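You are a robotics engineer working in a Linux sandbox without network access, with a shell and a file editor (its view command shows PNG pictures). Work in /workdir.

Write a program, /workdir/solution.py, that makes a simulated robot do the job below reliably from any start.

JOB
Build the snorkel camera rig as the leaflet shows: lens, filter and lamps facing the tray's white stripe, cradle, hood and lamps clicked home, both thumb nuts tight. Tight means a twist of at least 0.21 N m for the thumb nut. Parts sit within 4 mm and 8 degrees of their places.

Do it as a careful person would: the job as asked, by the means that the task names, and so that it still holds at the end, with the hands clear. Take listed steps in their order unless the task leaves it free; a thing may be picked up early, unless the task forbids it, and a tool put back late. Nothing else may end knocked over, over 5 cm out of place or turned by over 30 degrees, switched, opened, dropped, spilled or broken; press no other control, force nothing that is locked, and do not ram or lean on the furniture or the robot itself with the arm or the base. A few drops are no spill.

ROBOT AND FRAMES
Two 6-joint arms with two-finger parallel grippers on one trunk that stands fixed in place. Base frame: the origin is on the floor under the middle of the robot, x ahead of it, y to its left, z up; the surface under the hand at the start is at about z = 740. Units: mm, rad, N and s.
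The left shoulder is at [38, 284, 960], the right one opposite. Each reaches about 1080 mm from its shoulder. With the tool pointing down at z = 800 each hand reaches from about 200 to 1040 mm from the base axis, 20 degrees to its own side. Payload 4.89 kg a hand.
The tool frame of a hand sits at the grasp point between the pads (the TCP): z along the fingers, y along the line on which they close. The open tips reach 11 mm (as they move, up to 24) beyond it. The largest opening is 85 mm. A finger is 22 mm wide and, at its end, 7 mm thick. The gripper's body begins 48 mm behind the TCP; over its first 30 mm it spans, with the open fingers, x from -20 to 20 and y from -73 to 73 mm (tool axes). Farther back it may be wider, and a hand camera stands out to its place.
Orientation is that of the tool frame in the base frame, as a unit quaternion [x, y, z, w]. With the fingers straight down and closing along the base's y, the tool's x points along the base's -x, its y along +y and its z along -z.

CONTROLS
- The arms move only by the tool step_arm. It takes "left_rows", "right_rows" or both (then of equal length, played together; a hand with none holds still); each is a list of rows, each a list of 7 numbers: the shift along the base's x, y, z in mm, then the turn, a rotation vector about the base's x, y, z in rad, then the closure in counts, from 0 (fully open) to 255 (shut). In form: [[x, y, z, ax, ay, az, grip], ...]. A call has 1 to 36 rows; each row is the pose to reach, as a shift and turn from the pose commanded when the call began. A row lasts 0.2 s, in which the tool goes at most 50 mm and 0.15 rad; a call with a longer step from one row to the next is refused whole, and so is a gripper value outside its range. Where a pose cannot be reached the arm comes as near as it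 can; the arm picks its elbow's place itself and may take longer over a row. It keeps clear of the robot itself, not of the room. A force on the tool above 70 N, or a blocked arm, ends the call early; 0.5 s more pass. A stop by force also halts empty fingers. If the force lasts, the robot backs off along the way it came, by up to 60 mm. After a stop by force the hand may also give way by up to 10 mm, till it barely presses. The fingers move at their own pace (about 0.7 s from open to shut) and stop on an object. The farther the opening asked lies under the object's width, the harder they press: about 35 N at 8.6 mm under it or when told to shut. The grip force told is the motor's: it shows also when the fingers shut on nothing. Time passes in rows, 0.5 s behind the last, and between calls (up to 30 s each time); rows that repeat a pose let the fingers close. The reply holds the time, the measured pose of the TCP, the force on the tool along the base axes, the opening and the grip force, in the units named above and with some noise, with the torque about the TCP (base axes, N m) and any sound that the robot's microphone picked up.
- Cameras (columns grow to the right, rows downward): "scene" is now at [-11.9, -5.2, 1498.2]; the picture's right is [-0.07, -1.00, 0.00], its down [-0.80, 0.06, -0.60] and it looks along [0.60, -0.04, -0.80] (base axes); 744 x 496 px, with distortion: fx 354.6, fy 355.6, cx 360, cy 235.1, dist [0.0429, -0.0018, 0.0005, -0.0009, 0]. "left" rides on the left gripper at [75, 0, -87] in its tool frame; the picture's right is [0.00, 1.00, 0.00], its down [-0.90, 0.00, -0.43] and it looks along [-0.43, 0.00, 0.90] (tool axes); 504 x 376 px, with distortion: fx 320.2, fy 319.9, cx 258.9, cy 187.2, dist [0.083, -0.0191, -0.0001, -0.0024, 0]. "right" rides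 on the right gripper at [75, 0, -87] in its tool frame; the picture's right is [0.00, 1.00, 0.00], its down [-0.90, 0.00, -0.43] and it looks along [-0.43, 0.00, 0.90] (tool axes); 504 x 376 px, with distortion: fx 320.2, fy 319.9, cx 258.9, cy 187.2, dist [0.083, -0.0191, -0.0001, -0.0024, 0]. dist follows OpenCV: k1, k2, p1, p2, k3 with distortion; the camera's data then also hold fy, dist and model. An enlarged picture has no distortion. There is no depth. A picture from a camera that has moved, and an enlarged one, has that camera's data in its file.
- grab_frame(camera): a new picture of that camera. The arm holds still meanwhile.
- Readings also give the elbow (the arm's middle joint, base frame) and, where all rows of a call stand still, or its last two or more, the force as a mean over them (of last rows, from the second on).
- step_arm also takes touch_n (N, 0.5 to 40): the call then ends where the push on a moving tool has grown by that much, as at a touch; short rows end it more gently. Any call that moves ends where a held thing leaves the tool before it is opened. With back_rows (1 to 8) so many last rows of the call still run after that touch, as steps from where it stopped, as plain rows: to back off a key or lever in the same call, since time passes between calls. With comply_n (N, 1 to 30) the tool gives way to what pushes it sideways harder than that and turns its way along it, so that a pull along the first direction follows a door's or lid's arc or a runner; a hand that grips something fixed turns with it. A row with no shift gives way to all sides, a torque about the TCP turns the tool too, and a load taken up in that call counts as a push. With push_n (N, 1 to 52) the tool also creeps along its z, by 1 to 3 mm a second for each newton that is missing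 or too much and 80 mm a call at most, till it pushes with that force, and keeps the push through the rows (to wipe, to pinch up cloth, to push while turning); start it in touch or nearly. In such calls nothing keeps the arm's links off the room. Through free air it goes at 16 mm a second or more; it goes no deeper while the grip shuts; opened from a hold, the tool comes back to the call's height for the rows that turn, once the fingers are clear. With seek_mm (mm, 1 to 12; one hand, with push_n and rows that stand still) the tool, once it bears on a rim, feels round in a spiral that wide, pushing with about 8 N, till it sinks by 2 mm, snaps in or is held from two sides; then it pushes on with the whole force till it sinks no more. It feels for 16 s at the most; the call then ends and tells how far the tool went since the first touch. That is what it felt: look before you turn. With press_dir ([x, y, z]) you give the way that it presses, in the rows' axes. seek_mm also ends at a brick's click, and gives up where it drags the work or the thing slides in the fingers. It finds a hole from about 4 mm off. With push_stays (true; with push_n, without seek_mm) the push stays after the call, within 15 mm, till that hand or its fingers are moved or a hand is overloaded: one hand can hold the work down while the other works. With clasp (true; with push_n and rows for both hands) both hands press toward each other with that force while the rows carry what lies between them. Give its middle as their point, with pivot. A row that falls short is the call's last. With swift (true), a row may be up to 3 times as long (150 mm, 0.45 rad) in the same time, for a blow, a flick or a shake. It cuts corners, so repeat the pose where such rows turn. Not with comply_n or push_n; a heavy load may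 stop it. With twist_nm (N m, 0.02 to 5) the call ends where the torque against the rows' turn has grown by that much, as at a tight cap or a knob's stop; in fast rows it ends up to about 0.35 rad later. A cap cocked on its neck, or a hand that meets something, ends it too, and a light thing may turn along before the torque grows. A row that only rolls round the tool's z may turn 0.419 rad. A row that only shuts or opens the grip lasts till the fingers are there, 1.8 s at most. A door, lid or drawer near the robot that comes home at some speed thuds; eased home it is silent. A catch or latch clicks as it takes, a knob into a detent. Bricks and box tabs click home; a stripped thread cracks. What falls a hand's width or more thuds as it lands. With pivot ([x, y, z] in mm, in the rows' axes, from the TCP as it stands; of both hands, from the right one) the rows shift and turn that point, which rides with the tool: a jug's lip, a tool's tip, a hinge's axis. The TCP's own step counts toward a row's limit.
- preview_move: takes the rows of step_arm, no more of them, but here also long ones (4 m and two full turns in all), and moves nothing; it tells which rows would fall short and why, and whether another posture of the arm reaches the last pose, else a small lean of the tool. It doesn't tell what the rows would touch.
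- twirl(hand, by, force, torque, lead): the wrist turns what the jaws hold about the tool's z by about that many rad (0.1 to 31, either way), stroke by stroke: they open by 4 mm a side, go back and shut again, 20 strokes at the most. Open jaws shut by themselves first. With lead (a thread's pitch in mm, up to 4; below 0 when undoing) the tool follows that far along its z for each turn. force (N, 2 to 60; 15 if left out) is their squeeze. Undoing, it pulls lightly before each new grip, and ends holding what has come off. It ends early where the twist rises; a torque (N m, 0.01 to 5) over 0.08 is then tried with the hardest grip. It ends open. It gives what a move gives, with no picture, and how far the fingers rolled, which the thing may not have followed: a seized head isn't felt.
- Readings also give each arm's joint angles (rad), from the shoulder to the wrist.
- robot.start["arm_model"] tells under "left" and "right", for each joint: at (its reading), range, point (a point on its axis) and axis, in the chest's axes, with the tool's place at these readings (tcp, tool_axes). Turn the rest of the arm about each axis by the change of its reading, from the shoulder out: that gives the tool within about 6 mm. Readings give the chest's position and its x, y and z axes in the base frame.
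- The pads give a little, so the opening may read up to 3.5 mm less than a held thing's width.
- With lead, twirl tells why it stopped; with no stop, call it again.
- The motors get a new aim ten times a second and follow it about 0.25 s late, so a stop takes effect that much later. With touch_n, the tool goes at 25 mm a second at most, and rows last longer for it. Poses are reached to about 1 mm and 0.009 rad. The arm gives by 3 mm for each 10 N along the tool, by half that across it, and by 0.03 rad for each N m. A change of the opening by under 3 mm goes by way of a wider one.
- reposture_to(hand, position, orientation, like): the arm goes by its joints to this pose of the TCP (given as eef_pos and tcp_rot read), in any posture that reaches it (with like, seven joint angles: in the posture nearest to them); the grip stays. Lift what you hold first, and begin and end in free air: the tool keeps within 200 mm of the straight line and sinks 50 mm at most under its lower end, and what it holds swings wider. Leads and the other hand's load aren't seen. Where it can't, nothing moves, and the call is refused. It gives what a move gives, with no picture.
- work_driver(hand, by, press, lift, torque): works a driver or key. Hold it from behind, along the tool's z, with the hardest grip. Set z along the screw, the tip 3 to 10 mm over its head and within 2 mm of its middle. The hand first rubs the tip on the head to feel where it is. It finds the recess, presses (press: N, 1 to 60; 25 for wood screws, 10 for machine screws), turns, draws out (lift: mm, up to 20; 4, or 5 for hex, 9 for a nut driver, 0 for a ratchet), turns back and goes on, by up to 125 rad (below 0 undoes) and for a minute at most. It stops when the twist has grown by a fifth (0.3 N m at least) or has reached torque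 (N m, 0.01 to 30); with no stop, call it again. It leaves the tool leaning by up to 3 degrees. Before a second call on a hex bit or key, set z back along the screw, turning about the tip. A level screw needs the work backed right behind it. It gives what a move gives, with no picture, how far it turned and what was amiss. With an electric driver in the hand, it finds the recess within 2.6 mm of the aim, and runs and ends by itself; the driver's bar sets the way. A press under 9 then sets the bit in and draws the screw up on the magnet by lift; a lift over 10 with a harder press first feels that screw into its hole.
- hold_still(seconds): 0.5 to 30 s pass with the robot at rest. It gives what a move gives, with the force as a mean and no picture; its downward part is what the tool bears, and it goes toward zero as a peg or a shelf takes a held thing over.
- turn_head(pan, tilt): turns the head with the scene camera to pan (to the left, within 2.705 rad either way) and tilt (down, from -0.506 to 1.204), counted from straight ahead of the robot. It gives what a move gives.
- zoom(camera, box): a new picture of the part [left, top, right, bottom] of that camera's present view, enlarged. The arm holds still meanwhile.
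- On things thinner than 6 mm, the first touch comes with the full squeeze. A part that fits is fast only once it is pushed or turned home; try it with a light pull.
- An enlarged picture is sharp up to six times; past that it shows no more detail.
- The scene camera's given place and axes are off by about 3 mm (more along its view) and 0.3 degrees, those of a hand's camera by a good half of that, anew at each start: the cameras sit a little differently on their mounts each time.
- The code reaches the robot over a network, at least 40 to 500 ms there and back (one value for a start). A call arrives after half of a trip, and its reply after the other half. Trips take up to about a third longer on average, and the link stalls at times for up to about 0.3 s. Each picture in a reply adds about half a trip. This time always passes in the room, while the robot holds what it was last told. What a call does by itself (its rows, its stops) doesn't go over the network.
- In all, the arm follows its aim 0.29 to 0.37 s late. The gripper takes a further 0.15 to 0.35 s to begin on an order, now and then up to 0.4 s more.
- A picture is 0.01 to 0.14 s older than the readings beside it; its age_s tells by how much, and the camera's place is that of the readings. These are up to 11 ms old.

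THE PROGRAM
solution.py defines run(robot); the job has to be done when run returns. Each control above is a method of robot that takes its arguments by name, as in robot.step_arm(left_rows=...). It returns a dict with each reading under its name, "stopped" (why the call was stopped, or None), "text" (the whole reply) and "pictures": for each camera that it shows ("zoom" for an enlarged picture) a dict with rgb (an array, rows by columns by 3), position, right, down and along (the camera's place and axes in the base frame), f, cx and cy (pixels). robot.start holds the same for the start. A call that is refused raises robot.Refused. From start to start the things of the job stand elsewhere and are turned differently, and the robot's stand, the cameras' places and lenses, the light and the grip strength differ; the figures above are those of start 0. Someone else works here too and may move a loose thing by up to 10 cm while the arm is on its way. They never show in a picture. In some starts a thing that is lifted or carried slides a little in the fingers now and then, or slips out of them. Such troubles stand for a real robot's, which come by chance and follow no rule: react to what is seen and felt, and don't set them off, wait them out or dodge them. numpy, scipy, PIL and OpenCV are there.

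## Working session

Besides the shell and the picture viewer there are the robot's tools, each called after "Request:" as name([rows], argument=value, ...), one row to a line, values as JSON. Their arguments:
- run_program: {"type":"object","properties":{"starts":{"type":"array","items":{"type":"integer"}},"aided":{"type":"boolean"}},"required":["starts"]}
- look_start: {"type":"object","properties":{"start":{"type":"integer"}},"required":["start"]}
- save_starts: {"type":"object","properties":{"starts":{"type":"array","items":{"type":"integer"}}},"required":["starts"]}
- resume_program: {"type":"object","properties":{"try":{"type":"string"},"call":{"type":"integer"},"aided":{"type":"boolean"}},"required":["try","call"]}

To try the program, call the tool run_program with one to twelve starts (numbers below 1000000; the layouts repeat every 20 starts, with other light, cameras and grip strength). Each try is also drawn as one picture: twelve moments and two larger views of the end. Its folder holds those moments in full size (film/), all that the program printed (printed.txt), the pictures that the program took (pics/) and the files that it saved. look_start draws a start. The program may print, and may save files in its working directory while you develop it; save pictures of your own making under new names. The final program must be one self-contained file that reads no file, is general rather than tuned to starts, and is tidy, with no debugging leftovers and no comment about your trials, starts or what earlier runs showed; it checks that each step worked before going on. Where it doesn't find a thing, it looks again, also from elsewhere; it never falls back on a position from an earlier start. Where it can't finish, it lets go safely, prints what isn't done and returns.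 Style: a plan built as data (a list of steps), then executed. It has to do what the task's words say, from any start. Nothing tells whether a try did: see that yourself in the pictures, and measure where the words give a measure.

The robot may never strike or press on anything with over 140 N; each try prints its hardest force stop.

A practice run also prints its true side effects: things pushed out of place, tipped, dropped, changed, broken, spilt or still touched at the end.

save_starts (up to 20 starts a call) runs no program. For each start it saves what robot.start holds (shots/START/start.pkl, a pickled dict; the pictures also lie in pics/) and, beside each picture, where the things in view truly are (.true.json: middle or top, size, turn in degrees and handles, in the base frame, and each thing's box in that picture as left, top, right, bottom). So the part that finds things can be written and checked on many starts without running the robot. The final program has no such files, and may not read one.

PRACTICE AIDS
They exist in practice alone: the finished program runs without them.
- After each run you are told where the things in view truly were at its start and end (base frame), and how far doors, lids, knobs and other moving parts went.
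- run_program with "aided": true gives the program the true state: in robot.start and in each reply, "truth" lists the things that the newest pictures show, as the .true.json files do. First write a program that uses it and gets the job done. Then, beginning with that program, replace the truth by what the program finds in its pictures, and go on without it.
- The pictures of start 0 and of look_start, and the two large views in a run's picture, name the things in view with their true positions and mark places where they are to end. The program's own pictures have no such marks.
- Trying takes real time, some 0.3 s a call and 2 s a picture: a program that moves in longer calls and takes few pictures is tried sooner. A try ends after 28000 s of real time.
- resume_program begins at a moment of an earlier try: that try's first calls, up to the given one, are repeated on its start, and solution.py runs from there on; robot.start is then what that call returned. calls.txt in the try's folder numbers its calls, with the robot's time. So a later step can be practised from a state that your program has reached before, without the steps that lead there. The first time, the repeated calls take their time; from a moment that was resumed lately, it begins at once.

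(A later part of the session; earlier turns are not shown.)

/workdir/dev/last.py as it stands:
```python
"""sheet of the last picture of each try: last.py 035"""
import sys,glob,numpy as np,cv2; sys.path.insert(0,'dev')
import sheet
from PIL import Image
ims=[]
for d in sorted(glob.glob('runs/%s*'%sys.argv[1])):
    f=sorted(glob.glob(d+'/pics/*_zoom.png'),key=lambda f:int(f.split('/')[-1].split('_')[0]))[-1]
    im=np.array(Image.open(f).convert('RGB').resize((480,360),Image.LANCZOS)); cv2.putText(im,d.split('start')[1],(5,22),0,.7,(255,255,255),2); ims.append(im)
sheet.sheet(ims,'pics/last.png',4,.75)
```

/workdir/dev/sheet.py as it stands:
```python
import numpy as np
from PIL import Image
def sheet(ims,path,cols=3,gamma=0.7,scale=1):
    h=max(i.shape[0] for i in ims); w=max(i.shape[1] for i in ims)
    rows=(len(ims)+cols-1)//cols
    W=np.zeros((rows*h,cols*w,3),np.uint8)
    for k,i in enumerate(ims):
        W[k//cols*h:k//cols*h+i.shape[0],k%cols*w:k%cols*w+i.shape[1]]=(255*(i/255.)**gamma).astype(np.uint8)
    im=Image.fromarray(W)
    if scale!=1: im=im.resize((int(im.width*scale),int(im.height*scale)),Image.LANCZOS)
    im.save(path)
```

View /workdir/pics/last.png

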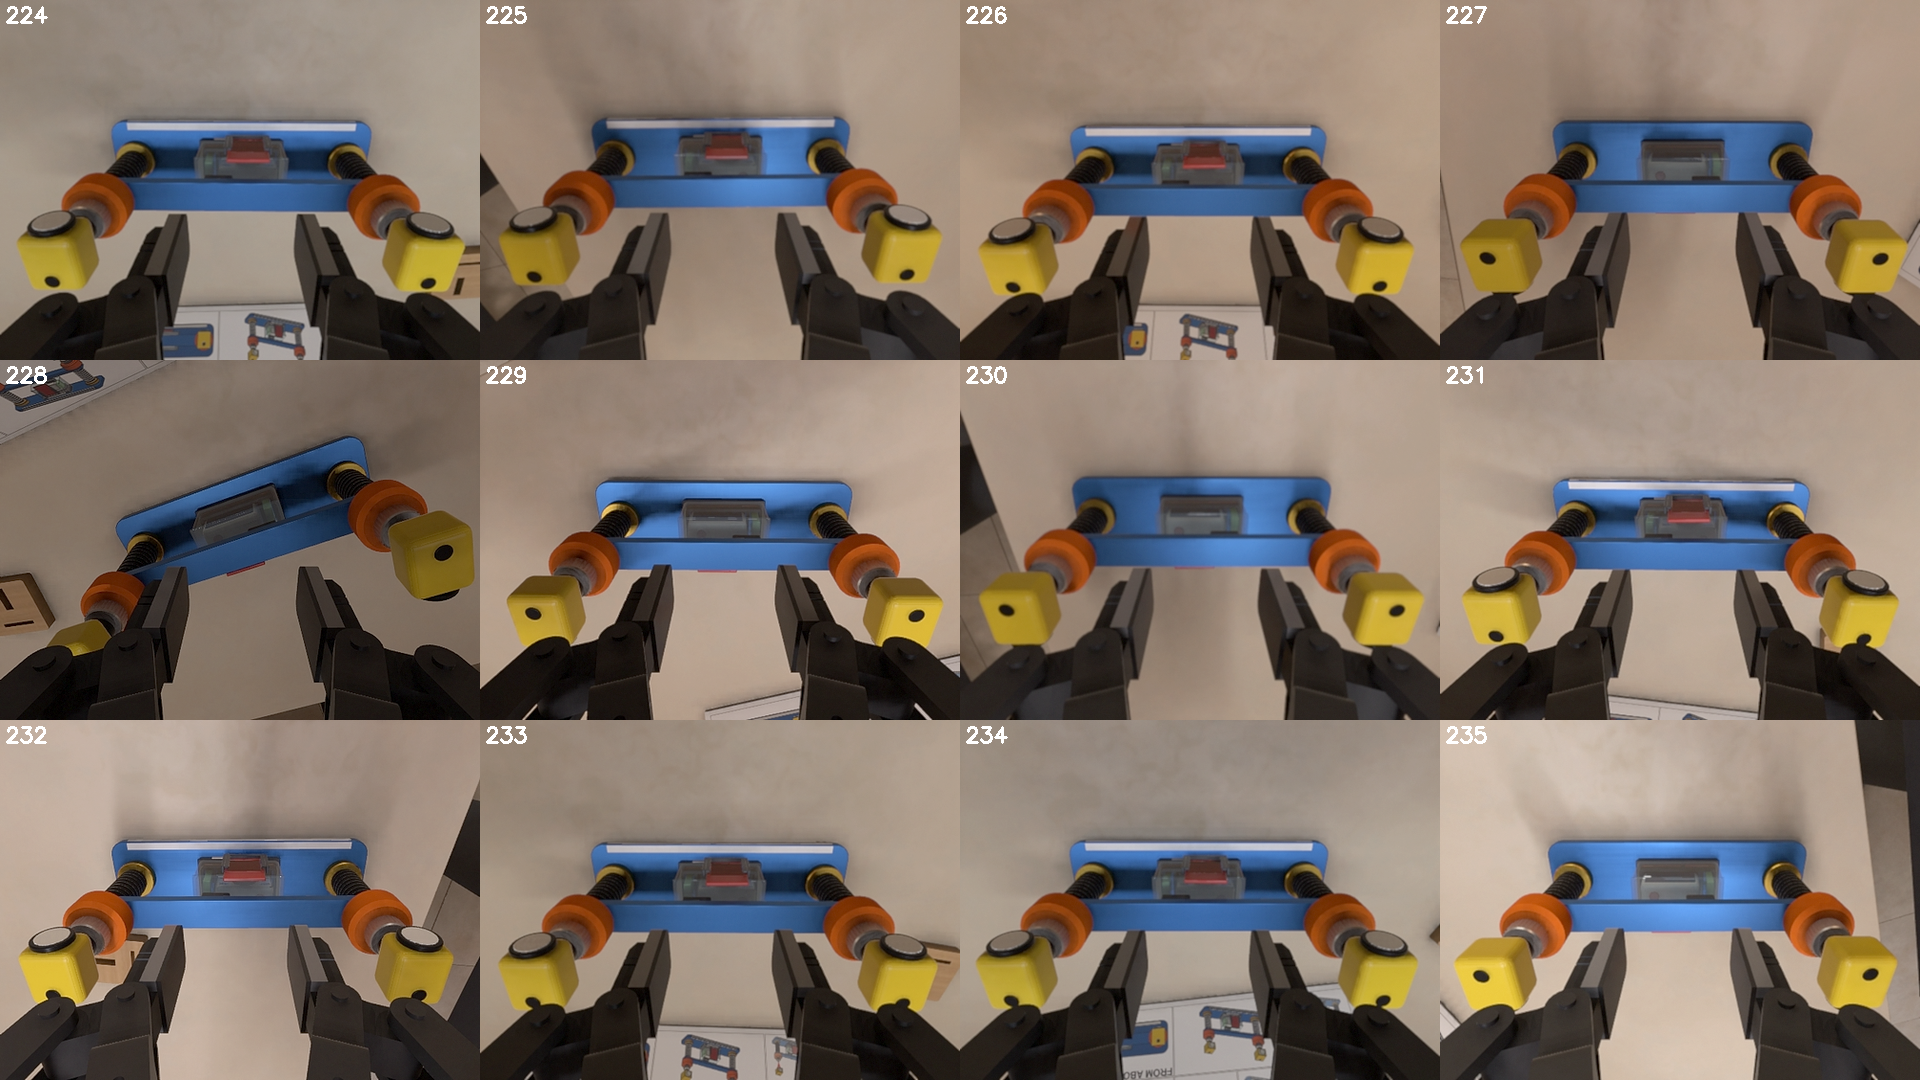

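```bash
cd /workdir && python - <<'E'
import glob
from PIL import Image
fs=sorted(glob.glob('runs/046_start228/pics/*_zoom.png'),key=lambda f:int(f.split('/')[-1].split('_')[0]))[-8:]
o=Image.new('RGB',(4*480,720))
for k,f in enumerate(fs): o.paste(Image.open(f).convert('RGB').resize((480,360)),(k%4*480,k//4*360))
o.save('pics/q5.png')
E
```

```text
(no output)
```

View /workdir/pics/q5.png

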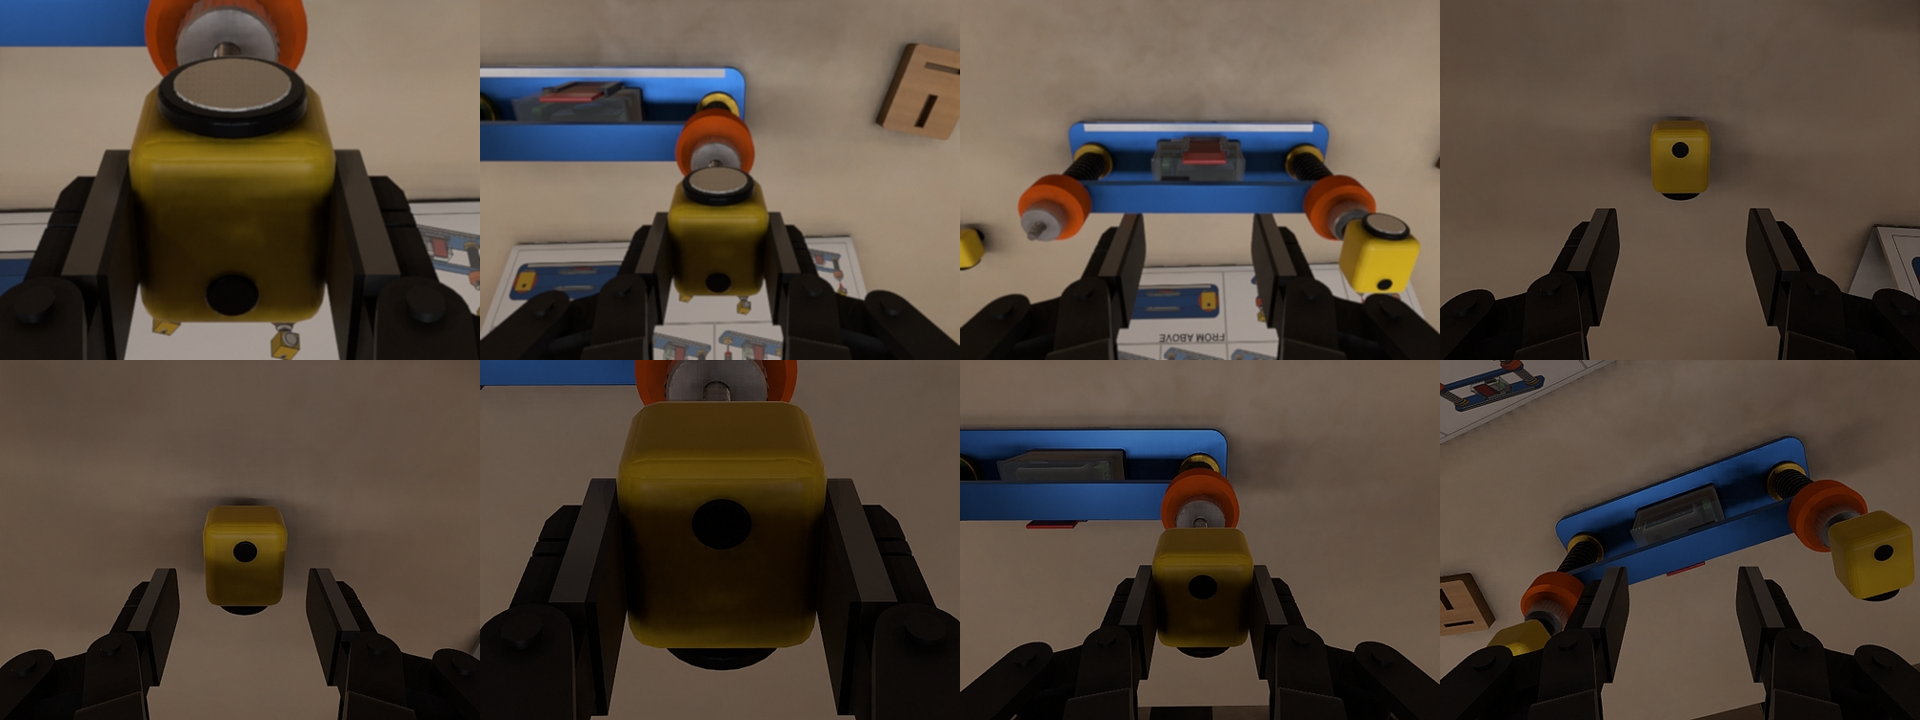

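Request:
run_program(starts=[236,237,238,239,240,241,242,243])

```text
start 236: the program ran to its end; ended at 1344 s after 464 calls; force stops 0; side effects: none; picture: runs/047_start236/film.png
truly, at the start (base frame, mm): camera tray middle [669.0, -90.0, 822.0], turned -90.0 degrees; snorkel camera middle [757.0, 154.0, 761.0], turned 169.0 degrees; anti-fog insert middle [782.0, 231.0, 766.0], turned -91.0 degrees; dive filter middle [744.0, 232.0, 775.0], turned -91.0 degrees; bridge bar middle [743.0, -79.0, 745.0], turned -91.0 degrees; trim weight middle [564.0, -67.0, 746.0], turned 142.0 degrees; hand grip middle [778.0, -378.0, 776.0], turned -58.0 degrees; foam float middle [437.0, -356.0, 754.0], turned 117.0 degrees; trim weight middle [818.0, -475.0, 746.0], turned 32.0 degrees; hand grip middle [704.0, -324.0, 776.0], turned 132.0 degrees; foam float middle [660.0, -436.0, 754.0], turned 73.0 degrees; housing cradle middle [616.0, 159.0, 752.0], turned -65.0 degrees; housing hood middle [506.0, 273.0, 771.0], turned 5.0 degrees; thumb nut middle [515.0, -376.0, 747.0], turned -61.0 degrees; dive lamp middle [717.0, -562.0, 761.0], turned 144.0 degrees; thumb nut middle [540.0, -269.0, 747.0], turned 47.0 degrees
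truly, at the end (base frame, mm): camera tray middle [669.0, -90.0, 822.0], turned -90.0 degrees; snorkel camera middle [670.0, -84.0, 785.0], turned -90.0 degrees; anti-fog insert middle [668.0, -122.0, 784.0], turned -90.0 degrees; dive filter middle [643.0, -84.0, 799.0], turned -89.0 degrees; bridge bar middle [668.0, -89.0, 843.0], turned -90.0 degrees; trim weight middle [669.0, 28.0, 760.0], turned 79.0 degrees; hand grip middle [669.0, -207.0, 802.0], turned -55.0 degrees; foam float middle [668.0, 28.0, 862.0], turned -137.0 degrees; trim weight middle [669.0, -208.0, 760.0], turned -22.0 degrees; hand grip middle [668.0, 28.0, 802.0], turned 163.0 degrees; foam float middle [669.0, -208.0, 862.0], turned 176.0 degrees; housing cradle middle [669.0, -90.0, 766.0], turned -90.0 degrees; housing hood middle [665.0, -90.0, 795.0], turned -90.0 degrees; thumb nut middle [669.0, -208.0, 883.0], turned -73.0 degrees; dive lamp middle [667.0, 28.0, 917.0], turned -89.0 degrees; thumb nut middle [669.0, 28.0, 883.0], turned 49.0 degrees
done: cradle
done: camera
done: insert
done: hood
done: filter
done: weight
done: grip
done: bar
done: float
done: nut
done: lamp

start 237: the program ran to its end; ended at 1223 s after 464 calls; force stops 0; side effects: none; picture: runs/047_start237/film.png
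truly, at the start (base frame, mm): camera tray middle [625.0, 79.0, 822.0], turned 82.0 degrees; snorkel camera middle [758.0, 139.0, 761.0], turned -98.0 degrees; anti-fog insert middle [829.0, 427.0, 766.0], turned -61.0 degrees; dive filter middle [795.0, 409.0, 775.0], turned -61.0 degrees; bridge bar middle [877.0, 96.0, 745.0], turned -78.0 degrees; trim weight middle [602.0, -387.0, 746.0], turned 144.0 degrees; hand grip middle [773.0, -18.0, 776.0], turned -45.0 degrees; foam float middle [783.0, -317.0, 754.0], turned 89.0 degrees; trim weight middle [608.0, -267.0, 746.0], turned 100.0 degrees; hand grip middle [909.0, -219.0, 776.0], turned -14.0 degrees; foam float middle [834.0, -126.0, 754.0], turned 120.0 degrees; housing cradle middle [506.0, 324.0, 752.0], turned -98.0 degrees; housing hood middle [686.0, 296.0, 771.0], turned 106.0 degrees; thumb nut middle [757.0, -182.0, 747.0], turned -25.0 degrees; dive lamp middle [703.0, -331.0, 761.0], turned -132.0 degrees; thumb nut middle [771.0, -469.0, 747.0], turned 92.0 degrees
truly, at the end (base frame, mm): camera tray middle [625.0, 80.0, 822.0], turned 81.0 degrees; snorkel camera middle [623.0, 73.0, 785.0], turned 82.0 degrees; anti-fog insert middle [629.0, 111.0, 784.0], turned 82.0 degrees; dive filter middle [649.0, 69.0, 799.0], turned 82.0 degrees; bridge bar middle [624.0, 80.0, 843.0], turned -99.0 degrees; trim weight middle [607.0, -38.0, 760.0], turned -157.0 degrees; hand grip middle [642.0, 196.0, 802.0], turned -54.0 degrees; foam float middle [607.0, -37.0, 862.0], turned 168.0 degrees; trim weight middle [642.0, 196.0, 760.0], turned 101.0 degrees; hand grip middle [607.0, -37.0, 802.0], turned 10.0 degrees; foam float middle [642.0, 196.0, 862.0], turned -171.0 degrees; housing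 cradle middle [625.0, 80.0, 766.0], turned 81.0 degrees; housing hood middle [628.0, 79.0, 795.0], turned 81.0 degrees; thumb nut middle [607.0, -37.0, 883.0], turned -43.0 degrees; dive lamp middle [609.0, -37.0, 917.0], turned 81.0 degrees; thumb nut middle [642.0, 196.0, 883.0], turned 113.0 degrees
done: cradle
done: camera
done: insert
done: hood
done: filter
weight: the weight is no longer in the left hand
done: weight
done: grip
done: bar
done: float
done: nut
done: lamp

start 238: the program ran to its end; ended at 1086 s after 426 calls; force stops 0; side effects: none; picture: runs/047_start238/film.png
truly, at the start (base frame, mm): camera tray middle [487.0, 15.0, 822.0], turned 145.0 degrees; snorkel camera middle [746.0, 248.0, 761.0], turned 97.0 degrees; anti-fog insert middle [608.0, 292.0, 766.0], turned -78.0 degrees; dive filter middle [571.0, 284.0, 775.0], turned -78.0 degrees; bridge bar middle [682.0, 69.0, 745.0], turned 94.0 degrees; trim weight middle [687.0, -387.0, 746.0], turned -122.0 degrees; hand grip middle [808.0, -335.0, 776.0], turned -137.0 degrees; foam float middle [634.0, -194.0, 754.0], turned 148.0 degrees; trim weight middle [463.0, -386.0, 746.0], turned -70.0 degrees; hand grip middle [697.0, -309.0, 776.0], turned 113.0 degrees; foam float middle [472.0, -261.0, 754.0], turned -38.0 degrees; housing cradle middle [853.0, 266.0, 752.0], turned -76.0 degrees; housing hood middle [592.0, 422.0, 771.0], turned 88.0 degrees; thumb nut middle [628.0, -275.0, 747.0], turned 92.0 degrees; dive lamp middle [622.0, -511.0, 761.0], turned 108.0 degrees; thumb nut middle [530.0, -156.0, 747.0], turned 24.0 degrees
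truly, at the end (base frame, mm): camera tray middle [487.0, 15.0, 822.0], turned 145.0 degrees; snorkel camera middle [493.0, 10.0, 785.0], turned 145.0 degrees; anti-fog insert middle [461.0, 33.0, 784.0], turned 145.0 degrees; dive filter middle [508.0, 32.0, 799.0], turned 144.0 degrees; bridge bar middle [488.0, 14.0, 843.0], turned 145.0 degrees; trim weight middle [583.0, -53.0, 760.0], turned -104.0 degrees; hand grip middle [390.0, 82.0, 802.0], turned -35.0 degrees; foam float middle [584.0, -53.0, 862.0], turned 68.0 degrees; trim weight middle [390.0, 82.0, 760.0], turned -120.0 degrees; hand grip middle [583.0, -53.0, 802.0], turned 142.0 degrees; foam float middle [391.0, 82.0, 862.0], turned -30.0 degrees; housing cradle middle [487.0, 15.0, 766.0], turned 145.0 degrees; housing hood middle [489.0, 18.0, 795.0], turned 145.0 degrees; thumb nut middle [390.0, 82.0, 883.0], turned 107.0 degrees; dive lamp middle [391.0, 84.0, 917.0], turned 145.0 degrees; thumb nut middle [583.0, -53.0, 883.0], turned 10.0 degrees
done: cradle
done: camera
done: insert
done: hood
done: filter
done: weight
done: grip
done: bar
done: float
done: nut
done: lamp

start 239: the program ran to its end; ended at 1159 s after 447 calls; force stops 0; side effects: none; picture: runs/047_start239/film.png
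truly, at the start (base frame, mm): camera tray middle [669.0, 60.0, 822.0], turned -90.0 degrees; snorkel camera middle [820.0, 422.0, 761.0], turned -89.0 degrees; anti-fog insert middle [738.0, 329.0, 766.0], turned -119.0 degrees; dive filter middle [705.0, 348.0, 775.0], turned -119.0 degrees; bridge bar middle [811.0, 78.0, 745.0], turned -72.0 degrees; trim weight middle [470.0, -151.0, 746.0], turned 77.0 degrees; hand grip middle [482.0, 44.0, 776.0], turned -121.0 degrees; foam float middle [556.0, 64.0, 754.0], turned 116.0 degrees; trim weight middle [760.0, -416.0, 746.0], turned 38.0 degrees; hand grip middle [493.0, -276.0, 776.0], turned -107.0 degrees; foam float middle [836.0, -302.0, 754.0], turned 61.0 degrees; housing cradle middle [546.0, 183.0, 752.0], turned -58.0 degrees; housing hood middle [544.0, 420.0, 771.0], turned -48.0 degrees; thumb nut middle [732.0, -305.0, 747.0], turned -137.0 degrees; dive lamp middle [766.0, -139.0, 761.0], turned -165.0 degrees; thumb nut middle [541.0, -214.0, 747.0], turned -130.0 degrees
truly, at the end (base frame, mm): camera tray middle [669.0, 60.0, 822.0], turned -90.0 degrees; snorkel camera middle [669.0, 66.0, 785.0], turned -90.0 degrees; anti-fog insert middle [669.0, 27.0, 784.0], turned -90.0 degrees; dive filter middle [642.0, 66.0, 799.0], turned -90.0 degrees; bridge bar middle [669.0, 61.0, 843.0], turned -90.0 degrees; trim weight middle [669.0, 179.0, 760.0], turned 136.0 degrees; hand grip middle [668.0, -58.0, 802.0], turned -165.0 degrees; foam float middle [669.0, 178.0, 862.0], turned 43.0 degrees; trim weight middle [669.0, -57.0, 760.0], turned 82.0 degrees; hand grip middle [669.0, 178.0, 802.0], turned -67.0 degrees; foam float middle [669.0, -58.0, 862.0], turned 149.0 degrees; housing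 cradle middle [669.0, 60.0, 766.0], turned -90.0 degrees; housing hood middle [665.0, 60.0, 795.0], turned -90.0 degrees; thumb nut middle [669.0, -58.0, 883.0], turned -150.0 degrees; dive lamp middle [667.0, -58.0, 917.0], turned -90.0 degrees; thumb nut middle [669.0, 178.0, 883.0], turned -126.0 degrees
done: cradle
done: camera
done: insert
done: hood
done: filter
done: weight
done: grip
done: bar
done: float
done: nut
done: lamp

start 240: the program ran to its end; ended at 1513 s after 533 calls; force stops 0; side effects: none; picture: runs/047_start240/film.png
truly, at the start (base frame, mm): camera tray middle [569.0, 10.0, 822.0], turned -90.0 degrees; snorkel camera middle [882.0, 264.0, 761.0], turned -18.0 degrees; anti-fog insert middle [663.0, 387.0, 766.0], turned -107.0 degrees; dive filter middle [626.0, 398.0, 775.0], turned -107.0 degrees; bridge bar middle [691.0, -88.0, 745.0], turned -88.0 degrees; trim weight middle [416.0, -406.0, 746.0], turned -162.0 degrees; hand grip middle [772.0, -409.0, 776.0], turned 144.0 degrees; foam float middle [484.0, -263.0, 754.0], turned -165.0 degrees; trim weight middle [359.0, -12.0, 746.0], turned 68.0 degrees; hand grip middle [546.0, -232.0, 776.0], turned -2.0 degrees; foam float middle [696.0, -317.0, 754.0], turned 93.0 degrees; housing cradle middle [621.0, 223.0, 752.0], turned -148.0 degrees; housing hood middle [435.0, 108.0, 771.0], turned -44.0 degrees; thumb nut middle [461.0, -190.0, 747.0], turned -73.0 degrees; dive lamp middle [751.0, -238.0, 761.0], turned 163.0 degrees; thumb nut middle [612.0, -257.0, 747.0], turned 23.0 degrees
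truly, at the end (base frame, mm): camera tray middle [569.0, 9.0, 822.0], turned -90.0 degrees; snorkel camera middle [570.0, 16.0, 785.0], turned -90.0 degrees; anti-fog insert middle [570.0, -23.0, 784.0], turned -90.0 degrees; dive filter middle [542.0, 15.0, 799.0], turned -90.0 degrees; bridge bar middle [569.0, 9.0, 843.0], turned -90.0 degrees; trim weight middle [569.0, 127.0, 760.0], turned -100.0 degrees; hand grip middle [569.0, 127.0, 802.0], turned -159.0 degrees; foam float middle [568.0, 127.0, 862.0], turned 149.0 degrees; trim weight middle [569.0, -109.0, 760.0], turned -39.0 degrees; hand grip middle [569.0, -108.0, 802.0], turned 35.0 degrees; foam float middle [570.0, -109.0, 862.0], turned 168.0 degrees; housing cradle middle [569.0, 9.0, 766.0], turned -90.0 degrees; housing hood middle [565.0, 9.0, 795.0], turned -90.0 degrees; thumb nut middle [569.0, 127.0, 883.0], turned -63.0 degrees; dive lamp middle [567.0, 127.0, 917.0], turned -90.0 degrees; thumb nut middle [569.0, -109.0, 883.0], turned 30.0 degrees
done: cradle
done: camera
done: insert
done: hood
done: filter
done: weight
grip: the grip does not go onto its seat
done: grip
done: bar
done: float
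done: nut
done: lamp

start 241: the program ran to its end; ended at 1423 s after 508 calls; force stops 0; side effects: none; picture: runs/047_start241/film.png
truly, at the start (base frame, mm): camera tray middle [698.0, 128.0, 822.0], turned 80.0 degrees; snorkel camera middle [839.0, 426.0, 761.0], turned -147.0 degrees; anti-fog insert middle [739.0, 445.0, 766.0], turned -101.0 degrees; dive filter middle [701.0, 452.0, 775.0], turned -101.0 degrees; bridge bar middle [811.0, 53.0, 745.0], turned -94.0 degrees; trim weight middle [575.0, 120.0, 746.0], turned 105.0 degrees; hand grip middle [677.0, -182.0, 776.0], turned -162.0 degrees; foam float middle [478.0, 92.0, 754.0], turned -55.0 degrees; trim weight middle [739.0, -232.0, 746.0], turned -22.0 degrees; hand grip middle [877.0, -233.0, 776.0], turned -36.0 degrees; foam float middle [594.0, -407.0, 754.0], turned 49.0 degrees; housing cradle middle [462.0, 232.0, 752.0], turned -143.0 degrees; housing hood middle [599.0, 461.0, 771.0], turned 87.0 degrees; thumb nut middle [631.0, -237.0, 747.0], turned 177.0 degrees; dive lamp middle [794.0, -359.0, 761.0], turned 113.0 degrees; thumb nut middle [709.0, -99.0, 747.0], turned -121.0 degrees
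truly, at the end (base frame, mm): camera tray middle [697.0, 128.0, 822.0], turned 80.0 degrees; snorkel camera middle [695.0, 123.0, 785.0], turned 80.0 degrees; anti-fog insert middle [701.0, 160.0, 784.0], turned 80.0 degrees; dive filter middle [722.0, 118.0, 799.0], turned 80.0 degrees; bridge bar middle [697.0, 127.0, 843.0], turned 80.0 degrees; trim weight middle [717.0, 245.0, 760.0], turned 169.0 degrees; hand grip middle [717.0, 244.0, 802.0], turned -148.0 degrees; foam float middle [717.0, 245.0, 862.0], turned -58.0 degrees; trim weight middle [677.0, 12.0, 760.0], turned -60.0 degrees; hand grip middle [676.0, 12.0, 802.0], turned -1.0 degrees; foam float middle [677.0, 11.0, 862.0], turned 145.0 degrees; housing cradle middle [697.0, 128.0, 766.0], turned 80.0 degrees; housing hood middle [701.0, 128.0, 795.0], turned 80.0 degrees; thumb nut middle [677.0, 12.0, 883.0], turned 172.0 degrees; dive lamp middle [679.0, 12.0, 917.0], turned 80.0 degrees; thumb nut middle [717.0, 244.0, 883.0], turned -120.0 degrees
done: cradle
done: camera
done: insert
done: hood
done: filter
done: weight
done: grip
done: bar
float: the float is no longer in the left hand
float: the float is no longer in the left hand
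done: float
done: nut
done: lamp

start 242: the program ran to its end; ended at 1505 s after 589 calls; force stops 0; side effects: none; picture: runs/047_start242/film.png
truly, at the start (base frame, mm): camera tray middle [590.0, 135.0, 822.0], turned -99.0 degrees; snorkel camera middle [824.0, 305.0, 761.0], turned -80.0 degrees; anti-fog insert middle [787.0, 421.0, 766.0], turned -70.0 degrees; dive filter middle [751.0, 408.0, 775.0], turned -70.0 degrees; bridge bar middle [709.0, 147.0, 745.0], turned 82.0 degrees; trim weight middle [568.0, -153.0, 746.0], turned -103.0 degrees; hand grip middle [476.0, 60.0, 776.0], turned 12.0 degrees; foam float middle [633.0, -297.0, 754.0], turned 142.0 degrees; trim weight middle [506.0, -76.0, 746.0], turned -75.0 degrees; hand grip middle [575.0, -59.0, 776.0], turned -76.0 degrees; foam float middle [734.0, -85.0, 754.0], turned 67.0 degrees; housing cradle middle [591.0, 415.0, 752.0], turned -130.0 degrees; housing hood middle [404.0, 363.0, 771.0], turned 32.0 degrees; thumb nut middle [528.0, -304.0, 747.0], turned 160.0 degrees; dive lamp middle [835.0, -261.0, 761.0], turned 74.0 degrees; thumb nut middle [391.0, -135.0, 747.0], turned 100.0 degrees
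truly, at the end (base frame, mm): camera tray middle [590.0, 135.0, 822.0], turned -99.0 degrees; snorkel camera middle [590.0, 141.0, 785.0], turned -99.0 degrees; anti-fog insert middle [586.0, 103.0, 784.0], turned -99.0 degrees; dive filter middle [565.0, 145.0, 799.0], turned -100.0 degrees; bridge bar middle [590.0, 134.0, 843.0], turned 81.0 degrees; trim weight middle [571.0, 19.0, 760.0], turned -126.0 degrees; hand grip middle [571.0, 19.0, 802.0], turned -25.0 degrees; foam float middle [571.0, 18.0, 862.0], turned -135.0 degrees; trim weight middle [609.0, 252.0, 760.0], turned -56.0 degrees; hand grip middle [609.0, 251.0, 802.0], turned -72.0 degrees; foam float middle [609.0, 252.0, 862.0], turned 163.0 degrees; housing cradle middle [590.0, 135.0, 766.0], turned -99.0 degrees; housing hood middle [586.0, 136.0, 795.0], turned -100.0 degrees; thumb nut middle [571.0, 19.0, 883.0], turned 169.0 degrees; dive lamp middle [569.0, 19.0, 917.0], turned -99.0 degrees; thumb nut middle [608.0, 252.0, 883.0], turned 108.0 degrees
done: cradle
done: camera
done: insert
done: hood
filter: the filter is no longer in the left hand
done: filter
done: weight
done: grip
done: bar
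done: float
done: nut
done: lamp

start 243: the program ran to its end; ended at 1269 s after 474 calls; force stops 0; side effects: none; picture: runs/047_start243/film.png
truly, at the start (base frame, mm): camera tray middle [651.0, -140.0, 822.0], turned 10.0 degrees; snorkel camera middle [705.0, 13.0, 761.0], turned -88.0 degrees; anti-fog insert middle [738.0, 220.0, 766.0], turned -67.0 degrees; dive filter middle [703.0, 205.0, 775.0], turned -67.0 degrees; bridge bar middle [430.0, 24.0, 745.0], turned -96.0 degrees; trim weight middle [653.0, -341.0, 746.0], turned -87.0 degrees; hand grip middle [587.0, -317.0, 776.0], turned -112.0 degrees; foam float middle [811.0, -364.0, 754.0], turned 137.0 degrees; trim weight middle [727.0, -410.0, 746.0], turned 172.0 degrees; hand grip middle [837.0, -439.0, 776.0], turned 103.0 degrees; foam float middle [777.0, 8.0, 754.0], turned 170.0 degrees; housing cradle middle [531.0, -10.0, 752.0], turned -154.0 degrees; housing hood middle [453.0, 347.0, 771.0], turned 169.0 degrees; thumb nut middle [686.0, -261.0, 747.0], turned 34.0 degrees; dive lamp middle [594.0, -414.0, 761.0], turned 97.0 degrees; thumb nut middle [417.0, -340.0, 747.0], turned 5.0 degrees
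truly, at the end (base frame, mm): camera tray middle [651.0, -140.0, 822.0], turned 10.0 degrees; snorkel camera middle [645.0, -140.0, 785.0], turned 10.0 degrees; anti-fog insert middle [683.0, -133.0, 784.0], turned 11.0 degrees; dive filter middle [649.0, -167.0, 799.0], turned 11.0 degrees; bridge bar middle [652.0, -139.0, 843.0], turned -169.0 degrees; trim weight middle [767.0, -118.0, 760.0], turned 122.0 degrees; hand grip middle [535.0, -161.0, 802.0], turned -116.0 degrees; foam float middle [767.0, -118.0, 862.0], turned 149.0 degrees; trim weight middle [535.0, -161.0, 760.0], turned 137.0 degrees; hand grip middle [767.0, -118.0, 802.0], turned 158.0 degrees; foam float middle [535.0, -162.0, 862.0], turned -179.0 degrees; housing cradle middle [651.0, -140.0, 766.0], turned 10.0 degrees; housing hood middle [652.0, -143.0, 795.0], turned 11.0 degrees; thumb nut middle [767.0, -118.0, 883.0], turned 23.0 degrees; dive lamp middle [767.0, -120.0, 917.0], turned 10.0 degrees; thumb nut middle [535.0, -161.0, 883.0], turned 15.0 degrees
done: cradle
done: camera
done: insert
done: hood
done: filter
done: weight
done: grip
done: bar
done: float
nut: the nut is no longer in the left hand
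done: nut
done: lamp
```

```bash
cd /workdir && export OMP_NUM_THREADS=1 OPENBLAS_NUM_THREADS=1; python dev/last.py 047; grep -l "leant\|popped\|stopped" runs/047_*/printed.txt; cmp solution.py runs/047_start243/solution.py && cmp solution.py dev/solution_046.py && echo same; grep -c "no longer" runs/04[67]_*/printed.txt | grep -v ':0'; grep -l "has moved" runs/04[67]_*/printed.txt | wc -l
```

```text
same
runs/046_start224/printed.txt:1
runs/046_start227/printed.txt:1
runs/046_start231/printed.txt:3
runs/046_start233/printed.txt:1
runs/047_start237/printed.txt:1
runs/047_start241/printed.txt:2
runs/047_start242/printed.txt:1
runs/047_start243/printed.txt:1
7
```

View /workdir/pics/last.png

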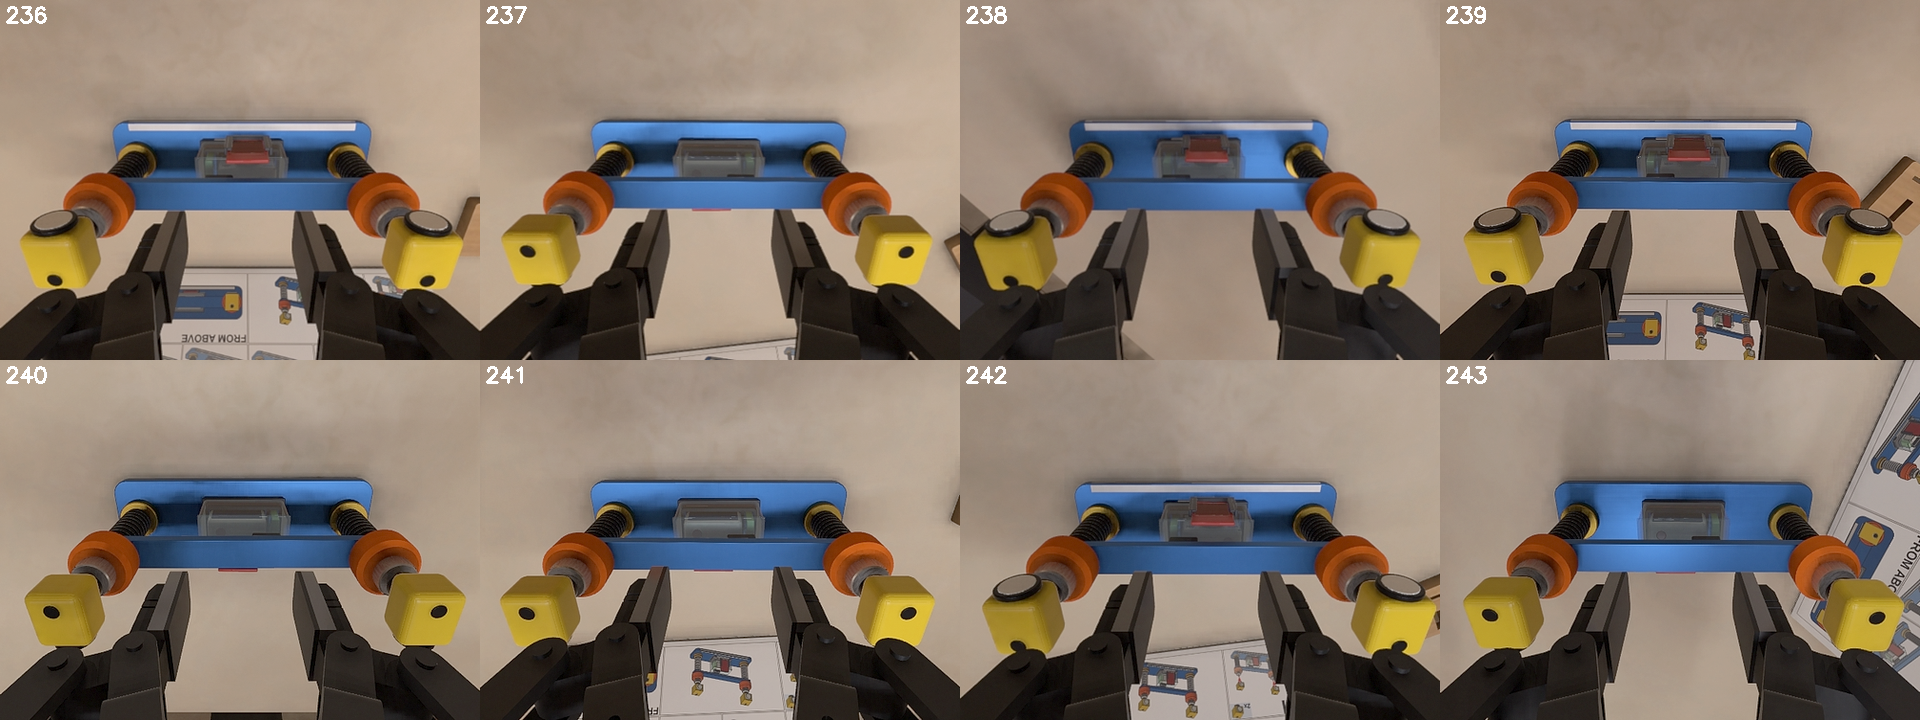

